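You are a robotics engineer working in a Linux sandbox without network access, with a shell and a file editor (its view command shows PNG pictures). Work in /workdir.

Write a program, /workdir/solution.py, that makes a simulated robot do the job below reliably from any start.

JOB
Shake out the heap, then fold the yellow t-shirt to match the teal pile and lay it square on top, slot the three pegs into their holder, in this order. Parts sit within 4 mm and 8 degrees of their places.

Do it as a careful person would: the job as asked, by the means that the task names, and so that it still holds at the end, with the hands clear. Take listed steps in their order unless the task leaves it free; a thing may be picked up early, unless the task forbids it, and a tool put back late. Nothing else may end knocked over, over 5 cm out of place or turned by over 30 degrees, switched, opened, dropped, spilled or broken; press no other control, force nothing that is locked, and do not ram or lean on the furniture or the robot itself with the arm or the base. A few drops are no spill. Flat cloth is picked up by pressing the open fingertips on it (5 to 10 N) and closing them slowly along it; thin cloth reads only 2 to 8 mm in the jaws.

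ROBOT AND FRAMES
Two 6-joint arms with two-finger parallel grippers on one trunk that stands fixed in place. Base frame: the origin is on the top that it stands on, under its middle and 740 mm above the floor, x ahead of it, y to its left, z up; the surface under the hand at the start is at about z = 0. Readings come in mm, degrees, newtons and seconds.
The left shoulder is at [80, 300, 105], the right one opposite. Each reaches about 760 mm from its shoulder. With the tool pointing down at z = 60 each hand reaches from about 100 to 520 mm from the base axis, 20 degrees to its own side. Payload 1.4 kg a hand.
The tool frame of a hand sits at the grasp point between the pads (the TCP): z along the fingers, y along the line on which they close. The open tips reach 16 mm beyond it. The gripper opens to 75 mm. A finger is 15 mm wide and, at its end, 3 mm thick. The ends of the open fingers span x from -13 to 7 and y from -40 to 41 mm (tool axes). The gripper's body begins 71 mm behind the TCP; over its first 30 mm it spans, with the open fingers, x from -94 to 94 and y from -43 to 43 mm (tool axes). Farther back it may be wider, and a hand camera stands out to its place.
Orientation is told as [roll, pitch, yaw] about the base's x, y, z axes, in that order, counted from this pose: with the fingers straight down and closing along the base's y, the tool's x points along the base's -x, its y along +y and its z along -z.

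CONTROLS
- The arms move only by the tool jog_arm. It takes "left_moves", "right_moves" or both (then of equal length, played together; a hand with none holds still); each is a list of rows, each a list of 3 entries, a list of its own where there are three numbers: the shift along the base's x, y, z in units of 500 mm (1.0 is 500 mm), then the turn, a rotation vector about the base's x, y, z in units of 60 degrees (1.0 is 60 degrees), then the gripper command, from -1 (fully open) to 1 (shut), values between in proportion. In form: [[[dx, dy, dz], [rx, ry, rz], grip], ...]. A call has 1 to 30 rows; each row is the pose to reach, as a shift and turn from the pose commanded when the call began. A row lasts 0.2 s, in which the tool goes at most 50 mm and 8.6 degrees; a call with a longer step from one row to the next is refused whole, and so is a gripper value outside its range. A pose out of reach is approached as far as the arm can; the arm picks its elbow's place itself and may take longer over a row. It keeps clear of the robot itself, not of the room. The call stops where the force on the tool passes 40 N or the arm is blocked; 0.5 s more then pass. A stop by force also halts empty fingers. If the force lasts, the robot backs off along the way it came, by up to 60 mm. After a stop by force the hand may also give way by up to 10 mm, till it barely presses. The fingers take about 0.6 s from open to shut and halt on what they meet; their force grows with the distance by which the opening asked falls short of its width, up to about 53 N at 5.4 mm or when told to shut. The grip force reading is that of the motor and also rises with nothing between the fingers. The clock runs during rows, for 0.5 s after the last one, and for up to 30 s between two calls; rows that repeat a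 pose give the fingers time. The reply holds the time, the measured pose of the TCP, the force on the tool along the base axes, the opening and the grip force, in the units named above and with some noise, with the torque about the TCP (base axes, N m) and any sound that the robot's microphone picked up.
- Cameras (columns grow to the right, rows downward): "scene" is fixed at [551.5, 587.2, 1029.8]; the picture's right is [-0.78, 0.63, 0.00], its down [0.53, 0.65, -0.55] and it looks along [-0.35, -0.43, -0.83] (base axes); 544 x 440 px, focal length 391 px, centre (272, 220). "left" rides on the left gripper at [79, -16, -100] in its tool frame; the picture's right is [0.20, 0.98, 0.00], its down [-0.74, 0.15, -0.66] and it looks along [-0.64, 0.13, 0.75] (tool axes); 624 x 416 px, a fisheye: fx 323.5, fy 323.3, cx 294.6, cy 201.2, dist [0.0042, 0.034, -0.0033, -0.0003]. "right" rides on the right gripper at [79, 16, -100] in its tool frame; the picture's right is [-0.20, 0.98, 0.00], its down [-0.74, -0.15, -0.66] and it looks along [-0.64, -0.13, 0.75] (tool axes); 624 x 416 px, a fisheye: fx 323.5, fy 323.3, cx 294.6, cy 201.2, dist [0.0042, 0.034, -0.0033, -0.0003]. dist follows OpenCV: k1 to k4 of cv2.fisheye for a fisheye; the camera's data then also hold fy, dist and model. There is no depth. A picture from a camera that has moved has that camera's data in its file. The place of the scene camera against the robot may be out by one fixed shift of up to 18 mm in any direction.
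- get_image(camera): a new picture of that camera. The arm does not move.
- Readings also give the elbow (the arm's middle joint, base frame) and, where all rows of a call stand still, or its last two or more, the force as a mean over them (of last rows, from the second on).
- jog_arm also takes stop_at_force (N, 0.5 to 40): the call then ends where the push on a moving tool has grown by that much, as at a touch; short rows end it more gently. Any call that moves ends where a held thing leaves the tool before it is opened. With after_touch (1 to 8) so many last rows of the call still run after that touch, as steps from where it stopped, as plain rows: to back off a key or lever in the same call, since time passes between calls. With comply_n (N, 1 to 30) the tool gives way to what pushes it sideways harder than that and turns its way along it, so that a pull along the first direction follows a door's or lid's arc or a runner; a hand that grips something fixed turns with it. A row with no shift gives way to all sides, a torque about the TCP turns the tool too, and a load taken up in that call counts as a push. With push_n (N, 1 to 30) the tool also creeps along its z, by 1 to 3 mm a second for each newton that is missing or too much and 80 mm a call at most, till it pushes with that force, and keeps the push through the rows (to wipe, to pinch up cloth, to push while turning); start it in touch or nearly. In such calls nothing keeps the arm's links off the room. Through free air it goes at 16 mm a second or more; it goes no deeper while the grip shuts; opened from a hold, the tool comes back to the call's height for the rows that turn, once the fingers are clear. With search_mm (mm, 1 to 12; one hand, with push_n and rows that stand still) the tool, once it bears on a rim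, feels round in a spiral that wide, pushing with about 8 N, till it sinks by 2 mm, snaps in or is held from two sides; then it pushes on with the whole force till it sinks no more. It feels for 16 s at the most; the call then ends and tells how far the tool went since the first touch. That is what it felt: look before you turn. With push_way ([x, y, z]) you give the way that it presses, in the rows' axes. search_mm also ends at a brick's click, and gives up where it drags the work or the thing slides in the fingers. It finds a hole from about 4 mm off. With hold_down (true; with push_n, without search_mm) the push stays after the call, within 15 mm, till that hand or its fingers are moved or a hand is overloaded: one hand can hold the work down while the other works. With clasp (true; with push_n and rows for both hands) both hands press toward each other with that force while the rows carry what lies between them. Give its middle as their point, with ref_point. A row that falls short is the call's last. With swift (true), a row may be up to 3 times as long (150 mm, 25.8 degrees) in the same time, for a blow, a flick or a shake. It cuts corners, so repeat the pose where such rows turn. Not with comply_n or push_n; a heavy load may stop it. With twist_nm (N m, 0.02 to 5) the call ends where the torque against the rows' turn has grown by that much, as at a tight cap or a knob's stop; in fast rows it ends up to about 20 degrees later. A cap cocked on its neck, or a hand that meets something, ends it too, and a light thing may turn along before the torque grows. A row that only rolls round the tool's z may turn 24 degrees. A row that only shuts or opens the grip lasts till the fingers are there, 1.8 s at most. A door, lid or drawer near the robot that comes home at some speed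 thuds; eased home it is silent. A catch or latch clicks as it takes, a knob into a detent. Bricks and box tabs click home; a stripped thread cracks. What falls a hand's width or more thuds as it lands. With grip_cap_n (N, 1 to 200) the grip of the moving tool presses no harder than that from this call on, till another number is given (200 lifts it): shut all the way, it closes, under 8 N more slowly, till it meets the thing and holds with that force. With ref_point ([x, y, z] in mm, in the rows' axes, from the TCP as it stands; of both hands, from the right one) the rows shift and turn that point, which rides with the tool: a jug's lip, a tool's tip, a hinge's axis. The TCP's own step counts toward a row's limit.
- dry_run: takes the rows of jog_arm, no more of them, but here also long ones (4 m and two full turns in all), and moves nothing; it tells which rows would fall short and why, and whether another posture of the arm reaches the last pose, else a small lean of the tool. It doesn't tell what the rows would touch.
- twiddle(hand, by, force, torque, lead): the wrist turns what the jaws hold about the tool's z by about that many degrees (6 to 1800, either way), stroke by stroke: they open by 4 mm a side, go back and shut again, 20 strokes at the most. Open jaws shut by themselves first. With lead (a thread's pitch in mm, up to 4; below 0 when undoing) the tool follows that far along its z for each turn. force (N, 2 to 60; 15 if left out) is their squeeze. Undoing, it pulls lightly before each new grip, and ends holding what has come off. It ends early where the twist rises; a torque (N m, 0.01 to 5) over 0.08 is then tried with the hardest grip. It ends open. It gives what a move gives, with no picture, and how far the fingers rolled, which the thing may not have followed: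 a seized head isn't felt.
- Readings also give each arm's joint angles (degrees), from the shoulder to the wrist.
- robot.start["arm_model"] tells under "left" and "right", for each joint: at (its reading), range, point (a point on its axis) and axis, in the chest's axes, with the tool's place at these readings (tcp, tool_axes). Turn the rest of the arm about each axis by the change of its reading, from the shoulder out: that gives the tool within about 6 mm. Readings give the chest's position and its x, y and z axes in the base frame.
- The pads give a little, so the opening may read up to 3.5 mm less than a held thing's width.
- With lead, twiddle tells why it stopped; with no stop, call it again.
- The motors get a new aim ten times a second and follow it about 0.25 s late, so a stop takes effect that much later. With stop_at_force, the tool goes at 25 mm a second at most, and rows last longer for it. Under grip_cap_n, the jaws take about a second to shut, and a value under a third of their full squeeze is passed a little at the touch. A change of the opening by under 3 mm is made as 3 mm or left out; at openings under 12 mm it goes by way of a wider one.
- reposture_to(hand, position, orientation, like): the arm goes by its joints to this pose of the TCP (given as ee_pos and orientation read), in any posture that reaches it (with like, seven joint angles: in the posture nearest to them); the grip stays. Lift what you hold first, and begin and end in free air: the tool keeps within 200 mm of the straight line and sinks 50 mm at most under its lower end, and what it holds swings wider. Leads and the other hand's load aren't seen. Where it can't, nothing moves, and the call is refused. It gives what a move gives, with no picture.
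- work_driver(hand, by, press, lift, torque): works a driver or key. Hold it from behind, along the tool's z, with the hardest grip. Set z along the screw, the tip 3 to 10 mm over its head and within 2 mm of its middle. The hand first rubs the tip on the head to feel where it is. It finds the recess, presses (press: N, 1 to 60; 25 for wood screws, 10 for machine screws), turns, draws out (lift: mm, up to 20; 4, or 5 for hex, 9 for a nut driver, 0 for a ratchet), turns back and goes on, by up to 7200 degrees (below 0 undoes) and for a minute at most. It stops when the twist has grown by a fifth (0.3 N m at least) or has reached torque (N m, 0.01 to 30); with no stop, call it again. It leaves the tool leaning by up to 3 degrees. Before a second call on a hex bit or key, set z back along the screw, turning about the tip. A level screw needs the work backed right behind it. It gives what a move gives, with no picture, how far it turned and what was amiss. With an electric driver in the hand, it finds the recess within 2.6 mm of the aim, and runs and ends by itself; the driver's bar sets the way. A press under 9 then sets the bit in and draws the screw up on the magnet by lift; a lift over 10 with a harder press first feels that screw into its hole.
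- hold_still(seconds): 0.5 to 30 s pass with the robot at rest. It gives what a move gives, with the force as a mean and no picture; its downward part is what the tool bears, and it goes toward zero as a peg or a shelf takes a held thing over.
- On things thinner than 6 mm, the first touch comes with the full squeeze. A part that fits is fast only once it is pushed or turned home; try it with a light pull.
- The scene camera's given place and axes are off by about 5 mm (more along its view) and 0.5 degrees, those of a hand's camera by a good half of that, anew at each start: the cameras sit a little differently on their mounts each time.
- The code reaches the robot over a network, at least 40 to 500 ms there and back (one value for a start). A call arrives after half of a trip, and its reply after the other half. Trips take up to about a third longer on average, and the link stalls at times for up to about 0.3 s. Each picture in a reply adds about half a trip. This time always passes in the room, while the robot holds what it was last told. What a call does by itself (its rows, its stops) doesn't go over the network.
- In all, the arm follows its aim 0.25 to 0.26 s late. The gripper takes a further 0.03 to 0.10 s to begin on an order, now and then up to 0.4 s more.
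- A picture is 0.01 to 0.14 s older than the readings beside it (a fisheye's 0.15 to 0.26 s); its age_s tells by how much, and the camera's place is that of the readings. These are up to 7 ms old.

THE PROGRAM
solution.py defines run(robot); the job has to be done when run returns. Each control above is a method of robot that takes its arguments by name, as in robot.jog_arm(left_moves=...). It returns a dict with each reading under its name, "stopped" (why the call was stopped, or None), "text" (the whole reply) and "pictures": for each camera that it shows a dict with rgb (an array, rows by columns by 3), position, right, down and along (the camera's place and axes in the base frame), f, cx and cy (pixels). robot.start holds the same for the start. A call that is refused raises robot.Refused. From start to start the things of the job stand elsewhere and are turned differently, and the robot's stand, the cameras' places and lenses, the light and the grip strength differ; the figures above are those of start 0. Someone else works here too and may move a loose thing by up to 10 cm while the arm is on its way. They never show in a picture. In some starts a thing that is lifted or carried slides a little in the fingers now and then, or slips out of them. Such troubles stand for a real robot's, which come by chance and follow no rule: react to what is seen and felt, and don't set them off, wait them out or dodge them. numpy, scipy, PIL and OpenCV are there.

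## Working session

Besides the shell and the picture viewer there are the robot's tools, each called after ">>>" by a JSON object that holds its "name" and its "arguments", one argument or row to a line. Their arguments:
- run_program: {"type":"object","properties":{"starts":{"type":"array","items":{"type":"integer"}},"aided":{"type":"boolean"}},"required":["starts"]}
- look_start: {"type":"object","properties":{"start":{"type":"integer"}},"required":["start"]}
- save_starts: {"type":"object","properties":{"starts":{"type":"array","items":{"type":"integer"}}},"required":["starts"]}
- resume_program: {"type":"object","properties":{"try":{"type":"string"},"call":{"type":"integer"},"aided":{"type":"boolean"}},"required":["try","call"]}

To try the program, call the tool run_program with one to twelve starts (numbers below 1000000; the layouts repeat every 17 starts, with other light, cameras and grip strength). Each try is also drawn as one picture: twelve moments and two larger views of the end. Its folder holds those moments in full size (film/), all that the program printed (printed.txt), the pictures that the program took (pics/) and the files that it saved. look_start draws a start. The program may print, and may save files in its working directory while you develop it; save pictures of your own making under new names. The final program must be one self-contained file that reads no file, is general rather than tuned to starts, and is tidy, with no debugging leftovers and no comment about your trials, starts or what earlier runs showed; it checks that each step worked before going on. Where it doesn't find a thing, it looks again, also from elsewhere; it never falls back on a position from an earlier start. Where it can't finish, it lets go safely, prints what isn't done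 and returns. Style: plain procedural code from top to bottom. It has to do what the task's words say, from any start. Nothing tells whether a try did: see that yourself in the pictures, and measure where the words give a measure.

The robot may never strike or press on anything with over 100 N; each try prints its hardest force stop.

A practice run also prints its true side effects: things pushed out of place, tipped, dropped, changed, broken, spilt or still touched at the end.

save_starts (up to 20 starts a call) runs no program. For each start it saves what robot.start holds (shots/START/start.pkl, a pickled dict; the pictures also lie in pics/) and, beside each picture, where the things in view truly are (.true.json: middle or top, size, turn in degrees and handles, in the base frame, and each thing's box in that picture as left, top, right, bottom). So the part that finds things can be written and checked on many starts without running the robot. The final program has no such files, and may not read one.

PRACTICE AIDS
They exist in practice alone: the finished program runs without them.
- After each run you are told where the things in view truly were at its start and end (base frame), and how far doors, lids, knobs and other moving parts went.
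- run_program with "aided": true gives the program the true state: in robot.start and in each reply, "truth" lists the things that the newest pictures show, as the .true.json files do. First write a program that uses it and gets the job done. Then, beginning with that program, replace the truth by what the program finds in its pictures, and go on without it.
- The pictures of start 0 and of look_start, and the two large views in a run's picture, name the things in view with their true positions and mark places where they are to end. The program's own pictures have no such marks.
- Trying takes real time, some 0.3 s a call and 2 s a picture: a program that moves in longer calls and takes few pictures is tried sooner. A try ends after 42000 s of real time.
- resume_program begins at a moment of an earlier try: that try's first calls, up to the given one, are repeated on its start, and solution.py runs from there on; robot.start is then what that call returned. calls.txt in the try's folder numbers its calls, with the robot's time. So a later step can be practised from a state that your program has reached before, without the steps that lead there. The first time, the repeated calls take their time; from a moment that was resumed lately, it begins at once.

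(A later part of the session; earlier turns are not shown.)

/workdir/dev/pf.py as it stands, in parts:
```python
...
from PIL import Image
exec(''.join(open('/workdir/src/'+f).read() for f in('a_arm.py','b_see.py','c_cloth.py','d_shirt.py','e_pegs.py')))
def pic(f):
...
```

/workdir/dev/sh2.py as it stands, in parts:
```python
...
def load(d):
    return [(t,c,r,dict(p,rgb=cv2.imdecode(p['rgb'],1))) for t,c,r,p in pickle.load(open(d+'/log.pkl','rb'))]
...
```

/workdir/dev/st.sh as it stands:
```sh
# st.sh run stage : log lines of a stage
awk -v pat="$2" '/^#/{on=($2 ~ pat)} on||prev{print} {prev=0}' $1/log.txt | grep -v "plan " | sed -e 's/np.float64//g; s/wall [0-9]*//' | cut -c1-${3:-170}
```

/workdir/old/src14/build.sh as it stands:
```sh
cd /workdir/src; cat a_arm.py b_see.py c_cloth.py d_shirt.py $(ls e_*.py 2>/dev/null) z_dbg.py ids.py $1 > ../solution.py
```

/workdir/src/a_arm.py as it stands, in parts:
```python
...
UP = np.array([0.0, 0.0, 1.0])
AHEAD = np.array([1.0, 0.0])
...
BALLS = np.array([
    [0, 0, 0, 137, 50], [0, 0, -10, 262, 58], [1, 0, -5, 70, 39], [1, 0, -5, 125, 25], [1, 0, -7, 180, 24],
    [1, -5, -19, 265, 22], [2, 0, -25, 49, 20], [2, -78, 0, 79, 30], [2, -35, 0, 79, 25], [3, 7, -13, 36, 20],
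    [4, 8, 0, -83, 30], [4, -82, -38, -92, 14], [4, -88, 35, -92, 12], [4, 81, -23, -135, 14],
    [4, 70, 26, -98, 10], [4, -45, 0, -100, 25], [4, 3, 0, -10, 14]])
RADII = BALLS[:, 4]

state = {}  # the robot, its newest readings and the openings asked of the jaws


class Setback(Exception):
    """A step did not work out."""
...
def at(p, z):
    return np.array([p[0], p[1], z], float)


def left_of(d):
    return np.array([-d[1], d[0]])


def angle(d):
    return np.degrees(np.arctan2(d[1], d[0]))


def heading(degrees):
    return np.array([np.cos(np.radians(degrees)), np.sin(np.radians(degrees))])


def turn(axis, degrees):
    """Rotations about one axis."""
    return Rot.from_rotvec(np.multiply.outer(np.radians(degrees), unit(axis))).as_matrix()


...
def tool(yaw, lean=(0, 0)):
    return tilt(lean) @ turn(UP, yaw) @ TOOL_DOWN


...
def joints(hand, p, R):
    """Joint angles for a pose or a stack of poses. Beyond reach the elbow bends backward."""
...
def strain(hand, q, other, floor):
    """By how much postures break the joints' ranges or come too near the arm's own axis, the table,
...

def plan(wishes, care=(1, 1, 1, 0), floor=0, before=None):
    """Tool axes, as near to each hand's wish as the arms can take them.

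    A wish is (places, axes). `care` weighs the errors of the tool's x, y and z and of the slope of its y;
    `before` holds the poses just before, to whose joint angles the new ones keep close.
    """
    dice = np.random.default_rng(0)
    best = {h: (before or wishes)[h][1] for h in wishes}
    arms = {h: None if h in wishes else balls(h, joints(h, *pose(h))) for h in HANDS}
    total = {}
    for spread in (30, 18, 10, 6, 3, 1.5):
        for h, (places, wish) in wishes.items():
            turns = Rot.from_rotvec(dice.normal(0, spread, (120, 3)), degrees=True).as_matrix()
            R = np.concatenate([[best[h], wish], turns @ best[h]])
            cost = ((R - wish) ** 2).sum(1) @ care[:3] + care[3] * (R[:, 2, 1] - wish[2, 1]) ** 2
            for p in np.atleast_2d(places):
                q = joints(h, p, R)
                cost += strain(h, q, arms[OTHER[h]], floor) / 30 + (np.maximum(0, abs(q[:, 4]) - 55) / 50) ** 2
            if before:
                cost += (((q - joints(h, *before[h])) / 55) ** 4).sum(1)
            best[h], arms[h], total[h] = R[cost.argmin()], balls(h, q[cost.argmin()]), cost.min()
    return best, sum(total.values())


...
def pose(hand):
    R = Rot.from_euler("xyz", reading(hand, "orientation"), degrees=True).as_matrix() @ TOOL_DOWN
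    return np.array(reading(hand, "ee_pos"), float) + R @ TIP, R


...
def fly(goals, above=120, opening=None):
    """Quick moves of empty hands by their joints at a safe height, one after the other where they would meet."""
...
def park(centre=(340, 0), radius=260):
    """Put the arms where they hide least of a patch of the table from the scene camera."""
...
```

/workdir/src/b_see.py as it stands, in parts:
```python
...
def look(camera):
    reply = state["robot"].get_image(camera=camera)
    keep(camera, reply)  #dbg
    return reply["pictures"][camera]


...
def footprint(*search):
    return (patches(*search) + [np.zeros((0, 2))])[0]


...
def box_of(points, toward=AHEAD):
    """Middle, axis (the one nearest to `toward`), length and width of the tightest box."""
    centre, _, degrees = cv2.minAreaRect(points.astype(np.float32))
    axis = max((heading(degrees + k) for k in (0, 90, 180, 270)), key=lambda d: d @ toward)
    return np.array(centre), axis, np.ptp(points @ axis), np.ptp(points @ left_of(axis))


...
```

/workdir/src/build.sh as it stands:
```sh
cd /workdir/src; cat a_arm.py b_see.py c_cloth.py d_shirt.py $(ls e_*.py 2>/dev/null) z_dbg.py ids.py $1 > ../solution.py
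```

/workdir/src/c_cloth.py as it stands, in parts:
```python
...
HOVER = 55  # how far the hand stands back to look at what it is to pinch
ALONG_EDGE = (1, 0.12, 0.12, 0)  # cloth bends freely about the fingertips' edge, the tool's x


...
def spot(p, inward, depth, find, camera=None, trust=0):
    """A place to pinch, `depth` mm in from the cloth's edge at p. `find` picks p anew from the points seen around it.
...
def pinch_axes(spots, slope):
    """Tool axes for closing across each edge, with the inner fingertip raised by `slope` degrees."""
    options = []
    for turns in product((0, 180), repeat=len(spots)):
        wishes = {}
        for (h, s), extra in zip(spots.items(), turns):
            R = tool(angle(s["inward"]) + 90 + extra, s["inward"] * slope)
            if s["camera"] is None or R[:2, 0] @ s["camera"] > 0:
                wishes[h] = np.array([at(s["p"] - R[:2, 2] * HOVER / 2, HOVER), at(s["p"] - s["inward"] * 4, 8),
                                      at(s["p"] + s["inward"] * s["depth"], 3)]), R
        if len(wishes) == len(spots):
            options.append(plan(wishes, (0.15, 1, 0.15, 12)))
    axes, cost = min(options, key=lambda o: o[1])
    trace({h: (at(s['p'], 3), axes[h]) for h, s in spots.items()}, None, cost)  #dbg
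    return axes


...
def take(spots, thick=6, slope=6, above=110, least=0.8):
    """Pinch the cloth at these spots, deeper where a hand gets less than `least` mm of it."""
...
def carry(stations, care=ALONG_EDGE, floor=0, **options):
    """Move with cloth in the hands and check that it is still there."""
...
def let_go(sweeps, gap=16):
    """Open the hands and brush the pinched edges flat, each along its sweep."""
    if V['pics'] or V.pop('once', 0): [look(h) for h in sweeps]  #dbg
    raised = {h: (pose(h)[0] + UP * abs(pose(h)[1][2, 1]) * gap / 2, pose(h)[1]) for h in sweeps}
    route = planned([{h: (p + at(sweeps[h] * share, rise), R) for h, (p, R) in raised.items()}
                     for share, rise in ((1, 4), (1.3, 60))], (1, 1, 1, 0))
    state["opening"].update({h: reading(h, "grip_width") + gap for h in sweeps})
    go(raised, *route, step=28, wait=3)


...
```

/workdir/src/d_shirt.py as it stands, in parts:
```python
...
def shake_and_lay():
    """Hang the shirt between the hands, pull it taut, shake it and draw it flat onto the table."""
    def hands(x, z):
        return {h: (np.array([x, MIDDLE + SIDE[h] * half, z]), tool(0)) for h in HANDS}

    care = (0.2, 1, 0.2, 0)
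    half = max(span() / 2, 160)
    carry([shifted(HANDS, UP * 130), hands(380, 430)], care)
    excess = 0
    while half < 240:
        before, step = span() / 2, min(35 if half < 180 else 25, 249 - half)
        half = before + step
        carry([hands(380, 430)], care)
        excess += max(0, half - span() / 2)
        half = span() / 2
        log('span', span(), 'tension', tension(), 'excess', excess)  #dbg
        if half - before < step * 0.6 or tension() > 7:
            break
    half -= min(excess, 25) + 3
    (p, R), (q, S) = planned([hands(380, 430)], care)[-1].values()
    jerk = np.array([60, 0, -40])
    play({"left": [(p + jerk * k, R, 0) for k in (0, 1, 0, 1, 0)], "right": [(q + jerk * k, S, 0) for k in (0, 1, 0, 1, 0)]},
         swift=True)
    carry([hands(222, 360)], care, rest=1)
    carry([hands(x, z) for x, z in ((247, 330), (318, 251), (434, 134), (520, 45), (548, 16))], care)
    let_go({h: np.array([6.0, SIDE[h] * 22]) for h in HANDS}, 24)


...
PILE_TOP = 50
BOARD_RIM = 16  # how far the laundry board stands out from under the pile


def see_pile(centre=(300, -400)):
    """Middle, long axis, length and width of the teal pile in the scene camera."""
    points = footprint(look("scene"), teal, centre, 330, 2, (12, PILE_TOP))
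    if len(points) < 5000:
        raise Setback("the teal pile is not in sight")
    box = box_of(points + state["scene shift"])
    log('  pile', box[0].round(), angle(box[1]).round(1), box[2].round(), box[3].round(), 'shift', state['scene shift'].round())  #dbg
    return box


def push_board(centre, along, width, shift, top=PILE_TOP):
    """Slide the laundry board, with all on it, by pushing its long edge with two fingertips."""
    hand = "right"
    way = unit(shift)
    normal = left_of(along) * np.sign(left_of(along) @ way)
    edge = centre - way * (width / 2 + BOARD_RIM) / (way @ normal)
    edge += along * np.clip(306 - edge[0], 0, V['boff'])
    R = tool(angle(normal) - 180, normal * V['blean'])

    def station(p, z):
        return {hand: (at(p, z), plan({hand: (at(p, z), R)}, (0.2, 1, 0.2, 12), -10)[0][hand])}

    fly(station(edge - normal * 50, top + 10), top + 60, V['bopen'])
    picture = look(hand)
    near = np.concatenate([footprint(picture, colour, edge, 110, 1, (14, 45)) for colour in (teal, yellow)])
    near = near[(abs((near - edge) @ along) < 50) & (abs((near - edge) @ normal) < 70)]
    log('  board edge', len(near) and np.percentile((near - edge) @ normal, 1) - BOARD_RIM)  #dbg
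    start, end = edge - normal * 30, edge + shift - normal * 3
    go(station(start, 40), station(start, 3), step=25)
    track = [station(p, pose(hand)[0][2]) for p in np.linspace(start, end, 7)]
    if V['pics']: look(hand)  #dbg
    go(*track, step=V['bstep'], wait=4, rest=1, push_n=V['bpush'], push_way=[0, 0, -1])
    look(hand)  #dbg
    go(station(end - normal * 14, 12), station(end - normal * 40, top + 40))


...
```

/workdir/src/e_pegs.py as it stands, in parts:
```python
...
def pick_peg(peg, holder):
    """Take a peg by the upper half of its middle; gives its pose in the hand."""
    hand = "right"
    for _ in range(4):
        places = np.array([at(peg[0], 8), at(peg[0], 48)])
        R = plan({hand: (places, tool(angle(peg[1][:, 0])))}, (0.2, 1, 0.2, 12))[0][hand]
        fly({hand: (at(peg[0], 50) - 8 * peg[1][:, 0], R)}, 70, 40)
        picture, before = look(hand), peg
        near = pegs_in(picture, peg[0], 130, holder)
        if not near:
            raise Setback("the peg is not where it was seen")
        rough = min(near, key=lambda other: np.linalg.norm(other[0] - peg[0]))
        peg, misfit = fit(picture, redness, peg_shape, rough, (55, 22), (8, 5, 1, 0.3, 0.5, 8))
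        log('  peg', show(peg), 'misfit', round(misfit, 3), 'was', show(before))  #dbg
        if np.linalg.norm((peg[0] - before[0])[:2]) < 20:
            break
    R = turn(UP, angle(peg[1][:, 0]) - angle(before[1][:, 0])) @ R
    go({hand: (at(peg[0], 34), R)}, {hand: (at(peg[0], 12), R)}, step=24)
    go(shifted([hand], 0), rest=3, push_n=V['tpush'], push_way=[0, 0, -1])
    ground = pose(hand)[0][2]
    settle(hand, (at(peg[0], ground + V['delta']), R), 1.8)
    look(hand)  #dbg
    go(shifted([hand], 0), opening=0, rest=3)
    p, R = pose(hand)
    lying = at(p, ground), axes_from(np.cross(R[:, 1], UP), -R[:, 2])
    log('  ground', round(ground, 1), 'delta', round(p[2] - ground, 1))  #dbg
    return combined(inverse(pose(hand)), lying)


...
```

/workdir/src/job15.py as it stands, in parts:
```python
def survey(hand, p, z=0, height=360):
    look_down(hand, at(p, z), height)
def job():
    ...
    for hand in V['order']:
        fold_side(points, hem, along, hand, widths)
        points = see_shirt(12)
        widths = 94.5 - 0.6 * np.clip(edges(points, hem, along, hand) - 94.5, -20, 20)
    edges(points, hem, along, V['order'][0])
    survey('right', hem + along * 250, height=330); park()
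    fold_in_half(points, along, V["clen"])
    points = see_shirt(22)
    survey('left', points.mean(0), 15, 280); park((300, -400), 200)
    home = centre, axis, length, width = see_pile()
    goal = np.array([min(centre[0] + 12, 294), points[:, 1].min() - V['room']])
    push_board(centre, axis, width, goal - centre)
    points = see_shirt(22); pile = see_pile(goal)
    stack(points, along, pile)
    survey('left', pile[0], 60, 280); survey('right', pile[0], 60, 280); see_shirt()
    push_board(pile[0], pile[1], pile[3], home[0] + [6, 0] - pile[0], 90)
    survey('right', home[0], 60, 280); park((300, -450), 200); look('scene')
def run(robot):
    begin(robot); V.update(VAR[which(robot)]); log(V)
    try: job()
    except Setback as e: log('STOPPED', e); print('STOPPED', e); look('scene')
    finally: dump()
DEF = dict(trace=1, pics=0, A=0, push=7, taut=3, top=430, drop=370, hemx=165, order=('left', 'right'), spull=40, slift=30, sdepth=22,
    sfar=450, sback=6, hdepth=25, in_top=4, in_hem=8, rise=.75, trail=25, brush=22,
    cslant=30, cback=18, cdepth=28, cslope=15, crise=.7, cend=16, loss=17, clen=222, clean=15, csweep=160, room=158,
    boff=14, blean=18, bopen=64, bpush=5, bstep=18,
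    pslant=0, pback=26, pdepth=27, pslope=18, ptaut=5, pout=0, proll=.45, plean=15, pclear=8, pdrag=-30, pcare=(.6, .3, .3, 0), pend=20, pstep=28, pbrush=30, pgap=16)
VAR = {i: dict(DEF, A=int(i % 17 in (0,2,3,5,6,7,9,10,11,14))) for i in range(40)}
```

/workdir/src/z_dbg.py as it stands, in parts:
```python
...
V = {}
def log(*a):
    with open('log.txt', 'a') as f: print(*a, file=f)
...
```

View /workdir/start0/pics/000_scene.png

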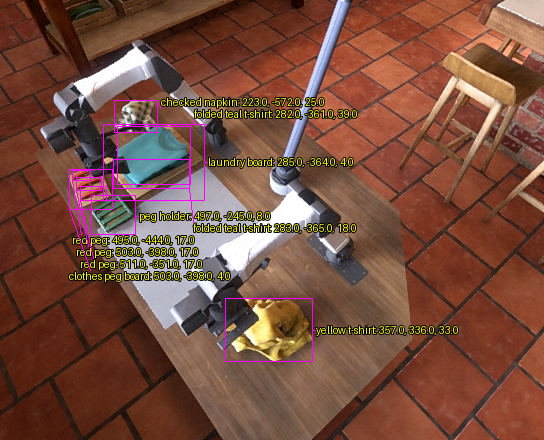

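```bash
cd /workdir/src; cp -r /workdir/src /workdir/old/src_015 2>/dev/null
python3 - <<'E'
import re
a=open('a_arm.py').read()
a=a.replace('def plan(wishes, care=(1, 1, 1, 0), floor=0, before=None):','def plan(wishes, care=1, floor=0, before=None):')
a=a.replace('''`care` weighs the errors of the tool's x, y and z and of the slope of its y;''','''`care` weighs the errors of the axes' components (base axes by tool axes);''')
a=a.replace("cost = ((R - wish) ** 2).sum(1) @ care[:3] + care[3] * (R[:, 2, 1] - wish[2, 1]) ** 2","cost = ((R - wish) ** 2 * care).sum((1, 2))")
a=a.replace("RADII = BALLS[:, 4]\n","""RADII = BALLS[:, 4]
ALONG_EDGE = (1, 0.12, 0.12)  # cloth bends freely about the fingertips' edge, the tool's x
SAME_SLOPE = ((0.15, 1, 0.15), (0.15, 1, 0.15), (0.15, 13, 0.15))  # the jaws close as steeply as asked
SAME_FACING = ((0.2, 0.1, 0.1), (0.5, 8, 0.5), (0.2, 0.1, 0.1))  # what hangs from the jaws keeps facing the robot
""")
open('a_arm.py','w').write(a)
c=open('c_cloth.py').read()
c=c.replace("ALONG_EDGE = (1, 0.12, 0.12, 0)  # cloth bends freely about the fingertips' edge, the tool's x\n","")
c=c.replace("plan(wishes, (0.15, 1, 0.15, 12))","plan(wishes, SAME_SLOPE)").replace("(1.3, 60))], (1, 1, 1, 0))","(1.3, 60))], 1)")
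open('c_cloth.py','w').write(c)
e=open('e_pegs.py').read()
e=e.replace("(0.2, 1, 0.2, 12)","SAME_SLOPE")
open('e_pegs.py','w').write(e)
d=open('d_shirt.py').read()
d=d.replace("care = (0.2, 1, 0.2, 0)","care = (0.2, 1, 0.2)")
i=d.index("def push_board")
d=d[:i].replace("BOARD_RIM = 16  # how far the laundry board stands out from under the pile\n","")+'''def box_from_end(colour, box, R, heights):
    """A folded shirt's box, seen by the right hand from the posture in which it holds the far end."""
    for _ in range(3):
        centre, along, length, _ = box
        place = at(centre + along * (length / 2 - 30) + left_of(along) * 15, heights[-1] + 110)
        axes = plan({"right": (place, turn(UP, angle(along)) @ R)}, SAME_FACING)[0]["right"]
        fly({"right": (place, axes)}, 150, 75)
        points = footprint(look("right"), colour, centre, 240, 2, heights)
        if len(points) < 3000:
            raise Setback("a folded shirt is not where it was seen")
        box = box_of(points, along)
        log('  box', colour.__name__, box[0].round(), angle(box[1]).round(1), box[2].round(), box[3].round(), 'moved', (box[0] - centre).round())  #dbg
        if np.linalg.norm(box[0] - centre) < 30:
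            break
    return box


def fold_spot(box):
    """In the middle of a folded shirt's far end."""
    centre, along, length, _ = box

    def find(near):
        ahead = (near - centre)[abs((near - centre) @ left_of(along)) < 30] @ along
        return centre + along * np.percentile(ahead, 99)
    return spot(centre + along * length / 2, -along, V['pdepth'], find, left_of(along))


def stack(packet, pile):
    """Lift the folded shirt by its fold and draw it onto the pile."""
    hand = "right"
    R = turn(UP, -angle(packet[1])) @ pinch_axes({hand: fold_spot(packet)}, V['pslope'])[hand]
    centre, axis, _, _ = box_from_end(teal, pile, R, (30, PILE_TOP - 2))
    middle, along, length, _ = packet = box_from_end(yellow, packet, R, (8, 22))
    take({hand: fold_spot(packet)}, thick=22, slope=V['pslope'], least=3)
    start, R = pose(hand)
    swing = turn(UP, angle(axis) - angle(along))
    end = centre + swing[:2, :2] @ (start[:2] - middle) + axis * V['pout']
    hang = (start[:2] - middle) @ along + length / 2
    top = PILE_TOP + hang + V['pclear']
    log('  stack end', end.round(), 'hang', round(hang))  #dbg

    def above_pile(back, z, lean=0):
        return {hand: (at(end - axis * back, z), turn(at(left_of(axis), 0), lean) @ swing @ R)}

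    upright = -V['pslope']
    carry([{hand: (start + at(-along * back - left_of(along) * aside, z), turn(at(left_of(along), 0), lean) @ R)}
           for back, aside, z, lean in ((5, 0, 50, 0), (20, 10, hang * 0.7, upright / 2), (10, 40, top - start[2], upright))] +
          [above_pile(hang * 0.3, top, upright)], SAME_FACING, step=34)
    for c in ('scene', hand): look(c)  #dbg
    carry([above_pile(hang + V['pdrag'], top, V['plean'])], SAME_FACING, step=20, rest=3)
    for c in ('scene', hand): look(c)  #dbg
    carry([above_pile(back * (hang + V['pdrag']), PILE_TOP + z * hang, V['plean'] * back) for back, z in V['ppath']] +
          [above_pile(0, PILE_TOP + V['pend'])], SAME_FACING, floor=PILE_TOP - 20, step=V['pstep'])
    for c in ('scene', hand): look(c)  #dbg
    let_go({hand: V['pbrush'] * axis}, V['pgap'])
'''
open('d_shirt.py','w').write(d)
j=open('job15.py').read()
i=j.index("    survey('left', points.mean(0), 15, 280)"); k=j.index("def run(robot)")
j=j[:i]+'''    survey('left', points.mean(0), 15, 280); park((300, -400), 200)
    pile = see_pile()
    stack(box_of(points, along), pile)
    survey('right', pile[0], 60, 280); park((300, -450), 200); look('scene')
'''+j[k:]
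i=j.index("DEF = ")
j=j[:i]+'''DEF = dict(trace=1, pics=0, A=0, push=7, taut=3, top=430, drop=370, hemx=165, order=('left', 'right'), spull=40, slift=30, sdepth=22,
    sfar=450, sback=6, hdepth=25, in_top=4, in_hem=8, rise=.75, trail=25, brush=22,
    cslant=30, cback=18, cdepth=28, cslope=15, crise=.7, cend=16, loss=17, clen=222, clean=15, csweep=160,
    pdepth=32, pslope=18, pout=0, plean=0, pclear=35, pdrag=0, ppath=((.93, .98), (.6, .7), (.25, .36), (.06, .16)), pend=14, pstep=26, pbrush=30, pgap=16)
VAR = {i: dict(DEF, A=int(i % 17 in (0,2,3,5,6,7,9,10,11,14))) for i in range(40)}
'''
open('job15.py','w').write(j)
E
sh build.sh job15.py; cd /workdir; time python3 src/fake.py 1; sh dev/st.sh /tmp/fk stack | head -60; grep "plan stack" /tmp/fk/log.txt | cut -c1-190
```

```text
END 1 182.2 cpu 6 bad [] gap []
#91 stack.box_from_end.fly t 152.1   ['']
    right [ 361.9 -470.1  158. ] err [ 0. -0.  0.] [13.37, 1.23, -68.36] F [0.3, 0.3, -0.8] w 75.0
  box teal [ 274. -495.] 6.0 233.0 192.0 moved [-2. -0.]
  fly [-40, -28, -28, -20, -20]
#93 stack.box_from_end.fly t 154.6   ['']
    right [307.9  47.5 132. ] err [-0.  0. -0.] [-17.91, 26.93, -81.58] F [0.3, 0.3, -0.8] w 75.0
  box yellow [218.  34.] -0.0 232.0 192.0 moved [-4.  2.]
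#95 stack.take.pinch t 156.3   ['']
    right [334.   33.5  67.9] err [ 0. -0.  0.] [-19.53, 19.92, -80.76] F [0.3, 0.3, -0.8] w 47.40130095868471
  refine right [334.  34.] [0. 0.]
#97 stack.take.pinch t 158.0   ['']
    right [323.5  40.7  15.9] err [ 0. -0.  0.] [-19.53, 19.92, -80.76] F [0.3, 0.3, -0.8] w 47.40130095868471
#98 stack.take.pinch t 160.7   ['']
    right [301.9  34.5   8.5] err [ 0. -0. -0.] [-19.53, 19.92, -80.76] F [0.3, 0.3, -0.8] w 3.9
  stack end [ 358. -486.] hang 200
#99 stack.carry.go t 166.0   ['']
    right [ 298.1 -492.2  285. ] err [ 0.  0. -0.] [34.95, -15.61, -75.62] F [0.3, 0.3, -0.8] w 3.9
  TRUTH #100 {'centre': [347.0, 174.0, 33.0], 'corners': [[319.0, 286.0, 6.0], [253.0, 192.0, 18.0], [421.0, 75.0, 5.0], [447.0, 125.0, 1.0]], 'top_z': 115.0, 'own_corner
  TRUTH pile [275.0, -494.0, 39.0] 96.0
#102 stack.carry.go t 169.5   ['']
    right [ 158.9 -506.7  285. ] err [ 0. -0.  0.] [16.18, -33.01, -77.87] F [0.3, 0.3, -0.8] w 3.9
  TRUTH #103 {'centre': [347.0, 174.0, 33.0], 'corners': [[319.0, 286.0, 6.0], [253.0, 192.0, 18.0], [421.0, 75.0, 5.0], [447.0, 125.0, 1.0]], 'top_z': 115.0, 'own_corner
  TRUTH pile [275.0, -494.0, 39.0] 96.0
#105 stack.carry.go t 173.4   ['']
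    right [ 357.8 -485.9   64. ] err [ 0. -0.  0.] [-1.19, 10.22, -69.4] F [0.3, 0.3, -0.8] w 3.9
  TRUTH #106 {'centre': [347.0, 174.0, 33.0], 'corners': [[319.0, 286.0, 6.0], [253.0, 192.0, 18.0], [421.0, 75.0, 5.0], [447.0, 125.0, 1.0]], 'top_z': 115.0, 'own_corner
  TRUTH pile [275.0, -494.0, 39.0] 96.0
#108 stack.let_go.go t 176.3   ['']
    right [ 396.6 -481.9  124.2] err [ 0. -0.  0.] [6.46, 0.63, -70.73] F [0.3, 0.3, -0.8] w 19.9
  fly [-40, -28, -28, -20, -20]
    plan stack.pinch_axes 0.10 r p[338  32   3] q[ 35  44  76  70  25 110] x[-0.2  0.9  0.3] z[-0.4  0.2 -0.9] s0 ex0
    plan stack.take.pinch 0.11 r p[334  34   3] q[ 35  43  77  69  26 110] x[-0.2  0.9  0.3] z[-0.4  0.3 -0.9] s0 ex0
    plan stack.carry.planned 0.00 r p[297  34  58] q[ 38  34  81  75  28 113] x[-0.1  0.9  0.4] z[-0.4  0.3 -0.9] s0 ex1
    plan stack.carry.planned 0.00 r p[289  29 103] q[ 38  29  77  82  27 113] x[-0.2  0.9  0.4] z[-0.4  0.3 -0.9] s0 ex2
    plan stack.carry.planned 0.01 r p[282  24 148] q[ 38  22  78  83  27 113] x[-0.2  0.9  0.4] z[-0.3  0.3 -0.9] s0 ex6
    plan stack.carry.planned 0.02 r p[285  14 194] q[ 38  14  77  83  25 113] x[-0.2  0.9  0.4] z[-0.2  0.4 -0.9] s0 ex8
    plan stack.carry.planned 0.03 r p[289   4 239] q[ 39   8  73  83  18 113] x[-0.3  0.9  0.4] z[ 0.   0.4 -0.9] s0 ex8
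    plan stack.carry.planned 0.04 r p[292  -6 285] q[ 40   3  69  83  12 113] x[-0.4  0.9  0.3] z[ 0.2  0.4 -0.9] s0 ex9
    plan stack.carry.planned 0.05 r p[293 -75 285] q[ 34  -7  78  83   6 105] x[-0.4  0.9  0.2] z[ 0.3  0.3 -0.9] s0 ex7
    plan stack.carry.planned 0.07 r p[ 294 -145  285] q[ 21 -16  85  83   6  93] x[-0.4  0.9  0.1] z[ 0.4  0.3 -0.9] s0 ex11
    plan stack.carry.planned 0.10 r p[ 295 -214  285] q[  7 -22  88  83   6  78] x[-0.3  0.9 -0. ] z[ 0.5  0.2 -0.9] s0 ex17
    plan stack.carry.planned 0.16 r p[ 295 -284  285] q[-10 -24  88  83   7  63] x[-0.3  0.9 -0.2] z[ 0.5  0.  -0.8] s0 ex25
    plan stack.carry.planned 0.20 r p[ 296 -353  285] q[-29 -20  85  83  13  46] x[-0.2  0.9 -0.2] z[ 0.5 -0.1 -0.8] s0 ex29
    plan stack.carry.planned 0.21 r p[ 297 -423  285] q[-47 -12  81  83  23  30] x[-0.2  0.9 -0.2] z[ 0.6 -0.1 -0.8] s0 ex31
    plan stack.carry.planned 0.21 r p[ 298 -492  285] q[-58  -2  72  83  29  20] x[-0.2  0.9 -0.3] z[ 0.6 -0.1 -0.8] s0 ex32
    plan stack.carry.planned 0.06 r p[ 252 -497  285] q[-68  -9  80  83  32  14] x[-0.2  0.9 -0.3] z[ 0.6 -0.1 -0.8] s0 ex17
    plan stack.carry.planned 0.24 r p[ 205 -502  285] q[-75 -16  83  83  27   9] x[-0.1  0.9 -0.4] z[ 0.6 -0.3 -0.8] s0 ex36
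    plan stack.carry.planned 0.49 r p[ 159 -507  285] q[-77 -20  84  83  16   1] x[-0.2  0.8 -0.5] z[ 0.4 -0.5 -0.8] s0 ex53
    plan stack.carry.planned 0.04 r p[ 164 -506  272] q[-74 -19  85  83  12   5] x[-0.2  0.9 -0.5] z[ 0.3 -0.4 -0.8] s0 ex15
    plan stack.carry.planned 0.16 r p[ 168 -506  259] q[-72 -18  87  83  12   5] x[-0.2  0.9 -0.4] z[ 0.3 -0.4 -0.9] s0 ex29
    plan stack.carry.planned 0.34 r p[ 173 -505  246] q[-70 -16  88  83  10   4] x[-0.2  0.9 -0.4] z[ 0.3 -0.3 -0.9] s0 ex44
    plan stack.carry.planned 0.24 r p[ 206 -502  218] q[-65  -9  89  83  14   7] x[-0.3  0.9 -0.3] z[ 0.3 -0.2 -0.9] s0 ex36
    plan stack.carry.planned 0.16 r p[ 238 -498  190] q[-57  -1  87  83  10  14] x[-0.3  0.9 -0.1] z[ 0.3 -0.1 -1. ] s0 ex28
    plan stack.carry.planned 0.10 r p[ 273 -495  156] q[-51   9  85  83   9  19] x[-0.3  0.9 -0. ] z[ 0.2  0.1 -1. ] s0 ex21
    plan stack.carry.planned 0.06 r p[ 308 -491  122] q[-44  19  80  83   5  25] x[-0.4  0.9  0.1] z[ 0.   0.1 -1. ] s0 ex17
    plan stack.carry.planned 0.04 r p[ 346 -487   82] q[-40  31  74  83   6  29] x[-0.4  0.9  0.2] z[-0.   0.2 -1. ] s0 ex12
    plan stack.carry.planned 0.03 r p[ 358 -486   64] q[-38  35  71  83   4  31] x[-0.3  0.9  0.2] z[-0.1  0.2 -1. ] s0 ex11
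    plan stack.let_go.planned 0.01 r p[ 388 -483   68] q[-35  38  65  83   4  34] x[-0.4  0.9  0.1] z[-0.   0.1 -1. ] s0 ex3
    plan stack.let_go.planned 0.09 r p[ 397 -482  124] q[-35  29  64  83   6  36] x[-0.3  0.9  0. ] z[ 0.1  0.  -1. ] s0 ex10
real	0m6.242s
user	0m6.134s
sys	0m0.211s
```

```bash
cd /workdir; cat > /tmp/k1.py <<'E'
import numpy as np, json
exec(open('/workdir/src/a_arm.py').read())
for i in range(17):
    T=json.load(open(f'/workdir/shots/{i}/pics/000_scene.true.json'))['things']
    t=[t for t in T if 'teal' in t['name']][0]; print(i,t['centre'][:2],t['yaw']-90,end=' | ')
print()
def scan(p,yaw,dyaw):
    # all (inplane, outplane, facing) leans feasible; minimal weighted
    a,b,f=np.meshgrid(np.arange(-60,61,3),np.arange(-60,61,3),np.arange(-24,25,3),indexing='ij'); a,b,f=a.ravel(),b.ravel(),f.ravel()
    R=turn(UP,f+dyaw)@turn([0,1,0],b)@turn([1,0,0],a)@tool(yaw)
    q=joints('right',np.array(p,float),R); s=strain('right',q,None,0)
    c=s*30+a**2*.6+(b-bw)**2*.6+f**2*8; k=c.argmin()
    return 'a%3d b%3d f%3d s%3.0f q%s'%(a[k],b[k],f[k],s[k],q[k].round().astype(int))
for pile,dy in (((280,-522),8),((280,-522),-8),((285,-446),0),((285,-364),0),((285,-324),0)):
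    print('pile',pile,dy)
    ax=heading(dy)
    for s,z,bw in((-114,275,0),(-60,215,0),(0,150,0),(82,64,15)):
        p=at(np.array(pile)+ax*s,z)
        print('  ',p.round(),scan(p,-90,dy),'   ',scan(p,90,dy))
for p,bw in(((300,35,5),15),((300,35,150),0),((300,0,280),0),((320,-150,280),0),((320,-300,280),0)):
    print(p,scan(p,-90,0),'   ',scan(p,90,0))
E
python3 /tmp/k1.py
```

```text
0 [282.0, -361.0] 2.0 | 1 [275.0, -494.0] 6.0 | 2 [284.0, -519.0] 0.0 | 3 [282.0, -498.0] 1.0 | 4 [277.0, -469.0] 5.0 | 5 [282.0, -486.0] -1.0 | 6 [287.0, -481.0] -3.0 | 7 [281.0, -501.0] -2.0 | 8 [284.0, -476.0] 5.0 | 9 [278.0, -443.0] -2.0 | 10 [284.0, -491.0] -1.0 | 11 [274.0, -459.0] 10.0 | 12 [280.0, -321.0] 2.0 | 13 [279.0, -495.0] -1.0 | 14 [279.0, -366.0] 3.0 | 15 [290.0, -496.0] -1.0 | 16 [274.0, -451.0] 7.0 | 
pile (280, -522) 8
   [ 167. -538.  275.] a-30 b -6 f  0 s  0 q[-66 -12  79  83  -3  16]     a-45 b  9 f-18 s 23 q[ -30  -21  103   88  -45 -118]
   [ 221. -530.  215.] a-15 b -9 f  0 s  0 q[-60  -3  83  83   2  24]     a-36 b 15 f-12 s  8 q[ -25  -10  104   85  -39 -116]
   [ 280. -522.  150.] a -3 b -3 f  0 s  0 q[-50  13  80  82   1  32]     a-27 b 24 f -6 s  3 q[ -20    8   99   85  -34 -115]
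   [ 361. -511.   64.] a -3 b 12 f  0 s  0 q[-34  35  69  83 -10  48]     a-15 b 21 f -3 s  1 q[ -19   28   87   78  -22 -114]
pile (280, -522) -8
   [ 167. -506.  275.] a-24 b-21 f  0 s  1 q[-74 -20  85  84   7  31]     a-33 b-12 f -3 s  5 q[ -33  -31  101   85  -26 -115]
   [ 221. -514.  215.] a-12 b-12 f  0 s  0 q[-60  -6  87  83   2  40]     a-21 b -6 f -3 s  0 q[ -34  -17  101   82  -17 -114]
   [ 280. -522.  150.] a -3 b -3 f  0 s  0 q[-51  11  83  82   0  47]     a-12 b  6 f  0 s  0 q[ -31    4   94   83  -13 -113]
   [ 361. -533.   64.] a -3 b  9 f  0 s  0 q[-39  37  67  83  -7  59]     a -3 b 12 f  0 s  0 q[ -29   31   77   82   -7 -110]
pile (285, -446) 0
   [ 171. -446.  275.] a-30 b-21 f  0 s  1 q[-62 -33  93  84   2  34]     a-30 b-27 f  0 s  1 q[ -22  -47  108   84  -18 -111]
   [ 225. -446.  215.] a-12 b-15 f  0 s  0 q[-52 -18  96  83   4  41]     a-18 b-12 f  0 s  1 q[ -21  -29  108   84  -13 -111]
   [ 285. -446.  150.] a  0 b -3 f  0 s  0 q[-41   3  93  82   2  49]     a -3 b  0 f  0 s  0 q[ -23   -6  101   83   -3 -113]
   [ 367. -446.   64.] a  0 b 12 f  0 s  0 q[-28  31  77  83  -6  62]     a -3 b 15 f  0 s  0 q[ -15   26   86   82   -7 -105]
pile (285, -364) 0
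   [ 171. -364.  275.] a-30 b-33 f  3 s 29 q[-50 -50 100  87   4  48]     a  0 b-39 f-12 s116 q[ -4 -51 101  92  -5 -84]
   [ 225. -364.  215.] a-12 b-21 f  0 s  1 q[-34 -34 106  84   1  59]     a -3 b-27 f  0 s  0 q[-10 -42 112  83   1 -99]
   [ 285. -364.  150.] a  0 b -3 f  0 s  0 q[-26  -7 102  82   1  64]     a  0 b -3 f  0 s  0 q[ -6 -12 106  83   0 -96]
   [ 367. -364.   64.] a  0 b 12 f  0 s  0 q[-17  23  88  80  -3  73]     a  0 b 15 f  0 s  0 q[ -4  23  89  83  -1 -94]
pile (285, -324) 0
   [ 171. -324.  275.] a-24 b-33 f  9 s129 q[-23 -50  97  93  -5  63]     a 12 b-36 f-12 s186 q[  7 -50  97  95   1 -75]
   [ 225. -324.  215.] a -6 b-27 f  0 s  0 q[-29 -40 110  83   7  64]     a  0 b-27 f  0 s  1 q[ 11 -42 111  84  -5 -80]
   [ 285. -324.  150.] a  0 b -3 f  0 s  0 q[-17 -10 105  83   1  73]     a  0 b -3 f  0 s  0 q[  4 -12 106  83   0 -86]
   [ 367. -324.   64.] a  0 b 15 f  0 s  0 q[-10  24  87  83  -3  80]     a  0 b 15 f  0 s  0 q[  3  23  89  83   1 -87]
(300, 35, 5) a 18 b 36 f  9 s  9 q[ 36  50  71  84  32 116]     a  0 b 12 f  0 s  0 q[ 53  51  56  80  10 -37]
(300, 35, 150) a 30 b 21 f 12 s 15 q[ 35  27  74  85  36 117]     a  9 b -6 f  0 s  0 q[ 58  31  55  83   0 -33]
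(300, 0, 280) a 30 b -9 f 12 s  4 q[ 35   7  69  84  24 115]     a 21 b-24 f  0 s  0 q[ 59  13  55  82  -8 -38]
(320, -150, 280) a 12 b-24 f  0 s  0 q[ 21 -13  83  83   3 109]     a 12 b-27 f  0 s  0 q[ 41  -7  75  83  -8 -54]
(320, -300, 280) a  0 b-30 f  0 s  0 q[-13 -19  87  83   7  78]     a  0 b-30 f  0 s  0 q[ 13 -19  87  83  -7 -78]
```

```bash
cd /workdir/src
python3 - <<'E'
d=open('d_shirt.py').read()
i=d.index("def box_from_end")
d=d[:i]+'''def box_from_edge(colour, box, R, heights):
    """A folded shirt's box, seen by the right hand from the posture in which it holds the edge."""
    for _ in range(3):
        centre, out, depth, _ = box
        place = at(centre + out * (depth / 2 - 40), heights[-1] + 110)
        axes = plan({"right": (place, turn(UP, angle(out)) @ R)}, V['pcare'])[0]["right"]
        fly({"right": (place, axes)}, 150, 75)
        points = footprint(look("right"), colour, centre, 240, 2, heights)
        if len(points) < 3000:
            raise Setback("a folded shirt is not where it was seen")
        box = box_of(points, out)
        log('  box', colour.__name__, box[0].round(), angle(box[1]).round(1), box[2].round(), box[3].round(), 'moved', (box[0] - centre).round())  #dbg
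        if np.linalg.norm(box[0] - centre) < 30:
            break
    return box


def middle_spot(box):
    """In the middle of a folded shirt's edge."""
    centre, out, depth, _ = box
    centre = centre - AHEAD * V['pmid']

    def find(near):
        reach = (near - centre)[abs((near - centre) @ left_of(out)) < 30] @ out
        return centre + out * np.percentile(reach, 99)
    return spot(centre + out * depth / 2, -out, V['pdepth'], find, np.array(V['pcam']))


def stack(packet, pile):
    """Lift the folded shirt by its edge and draw it onto the pile."""
    hand = "right"
    R = turn(UP, -angle(packet[1])) @ pinch_axes({hand: middle_spot(packet)}, V['pslope'])[hand]
    centre, axis, _, _ = box_from_edge(teal, pile, R, (30, PILE_TOP - 2))
    middle, out, depth, _ = packet = box_from_edge(yellow, packet, R, (8, 22))
    take({hand: middle_spot(packet)}, thick=22, slope=V['pslope'], least=3)
    start, R = pose(hand)
    swing = turn(UP, angle(axis) - angle(out))
    end = centre + swing[:2, :2] @ (start[:2] - middle) + axis * V['pout']
    hang = (start[:2] - middle) @ out + depth / 2
    top = PILE_TOP + hang + V['pclear']
    log('  stack end', end.round(), 'hang', round(hang))  #dbg

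    def above_pile(back, z, lean=0):
        return {hand: (at(end - axis * back, z), turn(at(left_of(axis), 0), lean) @ swing @ R)}

    upright = -V['pslope']
    carry([{hand: (start + at(-out * back, z), turn(at(left_of(out), 0), lean) @ R)}
           for back, z, lean in ((5, 50, 0), (25, hang * 0.7, upright / 2), (25, top - start[2], upright))],
          V['pcare'], step=34)
    for c in ('scene', hand): look(c)  #dbg
    carry([above_pile(hang * V['pvia'], top, upright)], V['pcare'], step=30)
    carry([above_pile(hang + V['pdrag'], top, V['plean'])], V['pcare'], step=20, rest=3)
    for c in ('scene', hand): look(c)  #dbg
    carry([above_pile(back * (hang + V['pdrag']), PILE_TOP + z * hang, V['plean'] * back) for back, z in V['ppath']] +
          [above_pile(0, PILE_TOP + V['pend'])], V['pcare'], floor=PILE_TOP - 20, step=V['pstep'])
    for c in ('scene', hand): look(c)  #dbg
    let_go({hand: V['pbrush'] * axis}, V['pgap'])
'''
d=d.replace("def see_pile(centre=(300, -400)):","def see_pile(centre=(300, -400), toward=AHEAD):").replace('box = box_of(points + state["scene shift"])','box = box_of(points + state["scene shift"], toward)')
open('d_shirt.py','w').write(d)
j=open('job15.py').read()
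j=j.replace('''    pile = see_pile()
    stack(box_of(points, along), pile)''','''    out = heading(V['pside']); pile = see_pile(toward=out)
    stack(box_of(points, out), pile)''')
i=j.index("DEF = ")
j=j[:i]+'''DEF = dict(trace=0, pics=0, A=0, push=7, taut=3, top=430, drop=370, hemx=165, order=('left', 'right'), spull=40, slift=30, sdepth=22,
    sfar=450, sback=6, hdepth=25, in_top=4, in_hem=8, rise=.75, trail=25, brush=22,
    cslant=30, cback=18, cdepth=28, cslope=15, crise=.7, cend=16, loss=17, clen=222, clean=15, csweep=160,
    pdepth=45, pslope=15, pout=0, plean=0, pclear=30, pdrag=0, ppath=((.93, .98), (.6, .7), (.25, .36), (.06, .18)), pend=16, pstep=26, pbrush=45, pgap=18)
FX = ((.5, 8, .5), (.2, .1, .1), (.2, .1, .1)); FY = ((.2, .1, .1), (.5, 8, .5), (.2, .1, .1))
M = dict(pside=-90, pcam=(-1, 0), pcare=FX, pmid=8, pvia=1.4, pdrag=15)
P = dict(pside=90, pcam=(-1, 0), pcare=FX, pmid=8, pvia=.8, pslope=11)
E = dict(pside=0, pcam=(0, -1), pcare=FY, pmid=0, pvia=.4, pdrag=-10)
VAR = {i: dict(DEF, **dict(v, A=int(i % 17 in (0,2,3,5,6,7,9,10,11,14)))) for i, v in {
 1: dict(M), 4: dict(E, spull=0), 8: dict(E, pdepth=32, pbrush=32, sfar=999), 13: dict(M, pdepth=58, pbrush=58, spull=0, crise=.55),
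 15: dict(P, cback=28), 16: dict(M, pdepth=32, pbrush=32, sfar=0, order=('right', 'left')), 12: dict(M, pdrag=50, pclear=10, spull=0),
 2: dict(P, pdepth=58, pbrush=58, spull=0), 3: dict(E, pdepth=58, pbrush=58, crise=.85), 5: dict(M, pslope=25, order=('right', 'left')), 0: dict(M, pmid=20), 6: dict(M, spull=0, pdrag=0, cback=10)}.items()}
'''
open('job15.py','w').write(j)
E
sh build.sh job15.py; cd /workdir; time python3 src/fake.py 1 4 8 13 15 16 12 2 3 5 0 6
```

```text
END 1 181.9 cpu 6 bad [] gap []
END 4 161.0 cpu 5 bad [] gap []
END 8 181.5 cpu 6 bad [] gap []
END 13 171.2 cpu 5 bad [] gap [(49.6, 28, 107, 60), (68.6, 3, 58, 34), (74.8, 22, 63, 43)]
END 15 181.9 cpu 6 bad [] gap [(48.2, 27, 107, 60)]
END 16 171.5 cpu 5 bad [] gap [(46.6, 28, 107, 60), (73.6, 66, 42, 103)]
END 12 171.2 cpu 5 bad [] gap []
STOPPED a folded shirt is not where it was seen
END 2 170.0 cpu 5 bad [] gap [(59.9, 26, 94, 108)]
STOPPED a folded shirt is not where it was seen
END 3 199.7 cpu 6 bad [] gap []
END 5 204.4 cpu 6 bad [] gap [(58.7, 26, 95, 108)]
END 0 212.2 cpu 6 bad [] gap []
END 6 181.6 cpu 6 bad [] gap [(56.1, 26, 94, 108)]
real	1m9.068s
user	1m8.198s
sys	0m0.890s
```

```bash
cd /workdir; python3 src/fake.py 2; grep -E "box|pile " /tmp/fk/log.txt | tail; ls /tmp/fk | tail -5; python3 src/fake.py 13; grep -B1 -A4 -E " t (68|74)\.[68]" /tmp/fk/log.txt | cut -c1-170
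```

```text
STOPPED a folded shirt is not where it was seen
END 2 170.0 cpu 5 bad [] gap [(59.9, 26, 94, 108)]
STOPPED a folded shirt is not where it was seen
  TRUTH pile [284.0, -519.0, 39.0] 90.0
  TRUTH pile [284.0, -519.0, 39.0] 90.0
  TRUTH pile [284.0, -519.0, 39.0] 90.0
  pile [ 281. -516.] 90.0 192.0 232.0 shift [-2.  2.]
#92 stack.box_from_edge.fly t 166.2 wall 5  ['']
  box teal [ 335. -520.] 90.0 192.0 132.0 moved [54. -4.]
#94 stack.box_from_edge.fly t 167.7 wall 5  ['']
  box teal [ 366. -520.] 87.7 193.0 74.0 moved [31.  1.]
#96 stack.box_from_edge.fly t 169.2 wall 5  ['']
  TRUTH pile [284.0, -519.0, 39.0] 90.0
v091_see_pile_scene.jpg
v093_stack.box_from_edge_right.jpg
v095_stack.box_from_edge_right.jpg
v097_stack.box_from_edge_right.jpg
v098_job_scene.jpg
END 13 171.2 cpu 5 bad [] gap [(49.6, 28, 107, 60), (68.6, 3, 58, 34), (74.8, 22, 63, 43)]
    right [182.1 178.5  12.1] err [-0.  0.  0.] [4.02, 29.72, -17.18] F [-0.2, 0.2, 0.5] w 38.146677931202206
#43 fold_side.take.pinch t 74.8 wall 2  ['']
    left [500.9 252.5   3.9] err [-0. -0.  0.] [-6.05, -3.2, 0.61] F [-0.9, 0.0, -0.4] w 3.9
    right [175.8 160.6  10.9] err [ 0. -0. -0.] [4.02, 29.72, -17.18] F [-0.2, 0.2, 0.5] w 3.9
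  fold left radius 123 start [501. 253.   4.] nominal [501. 253.] goal [504.   7.  12.]
  fold right radius 37 start [176. 161.  11.] nominal [176. 161.] goal [173.  86.  12.]
```

```bash
cd /workdir; sh dev/st.sh /tmp/fk fold_side | head -24; grep -B8 "fold_side.take.pinch t 68.6" /tmp/fk/log.txt | cut -c1-170 | grep -v TRUTH
```

```text
#39 fold_side.take.pinch t 67.8   ['']
    left [502.6 276.5  58. ] err [ 0.  0. -0.] [-5.63, -4.65, 0.36] F [-0.9, 0.0, -0.4] w 35.16832124746343
    right [156.6 169.4  68.2] err [-0. -0. -0.] [-7.27, -46.19, 61.56] F [-0.2, 0.2, 0.5] w 38.146677931202206
  refine left [505. 278.] [-3.9 -3.8]
  refine right [170. 195.] [ -9. -14.]
#42 fold_side.take.pinch t 72.1   ['']
    left [500.8 270.    5.7] err [ 0. -0. -0.] [-6.05, -3.2, 0.61] F [-0.9, 0.0, -0.4] w 35.16832124746343
    right [182.1 178.5  12.1] err [-0.  0.  0.] [4.02, 29.72, -17.18] F [-0.2, 0.2, 0.5] w 38.146677931202206
#43 fold_side.take.pinch t 74.8   ['']
    left [500.9 252.5   3.9] err [-0. -0.  0.] [-6.05, -3.2, 0.61] F [-0.9, 0.0, -0.4] w 3.9
    right [175.8 160.6  10.9] err [ 0. -0. -0.] [4.02, 29.72, -17.18] F [-0.2, 0.2, 0.5] w 3.9
  fold left radius 123 start [501. 253.   4.] nominal [501. 253.] goal [504.   7.  12.]
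  fold right radius 37 start [176. 161.  11.] nominal [176. 161.] goal [173.  86.  12.]
#44 fold_side.fold.carry t 79.7   ['']
    left [503.9   6.8  12. ] err [ 0. -0. -0.] [-15.66, -10.89, 3.27] F [-0.9, 0.0, -0.4] w 3.9
    right [172.8  86.4  12. ] err [ 0.  0. -0.] [20.02, -1.31, -35.29] F [-0.2, 0.2, 0.5] w 3.9
#47 fold_side.fold.let_go t 82.4   ['']
    left [503.9 -21.8  74.1] err [ 0. -0. -0.] [-20.97, -16.89, 6.08] F [-0.9, 0.0, -0.4] w 19.9
    right [156.4  63.   74.7] err [ 0. -0.  0.] [20.26, -0.36, -35.15] F [-0.2, 0.2, 0.5] w 19.9
  fly [-40, -28, -27, -20, -20]
#50 fold_side.take.pinch t 89.6   ['']
    right [ 500.2 -206.8   58.4] err [ 0. -0. -0.] [6.26, -5.33, 0.08] F [-0.2, 0.2, 0.5] w 35.20834845701241
    left [ 200.1 -117.8   61.7] err [0. 0. 0.] [3.21, 21.41, 20.6] F [-0.9, 0.0, -0.4] w 34.046438621953065
  refine right [ 502. -208.] [-1.1  3.3]
```

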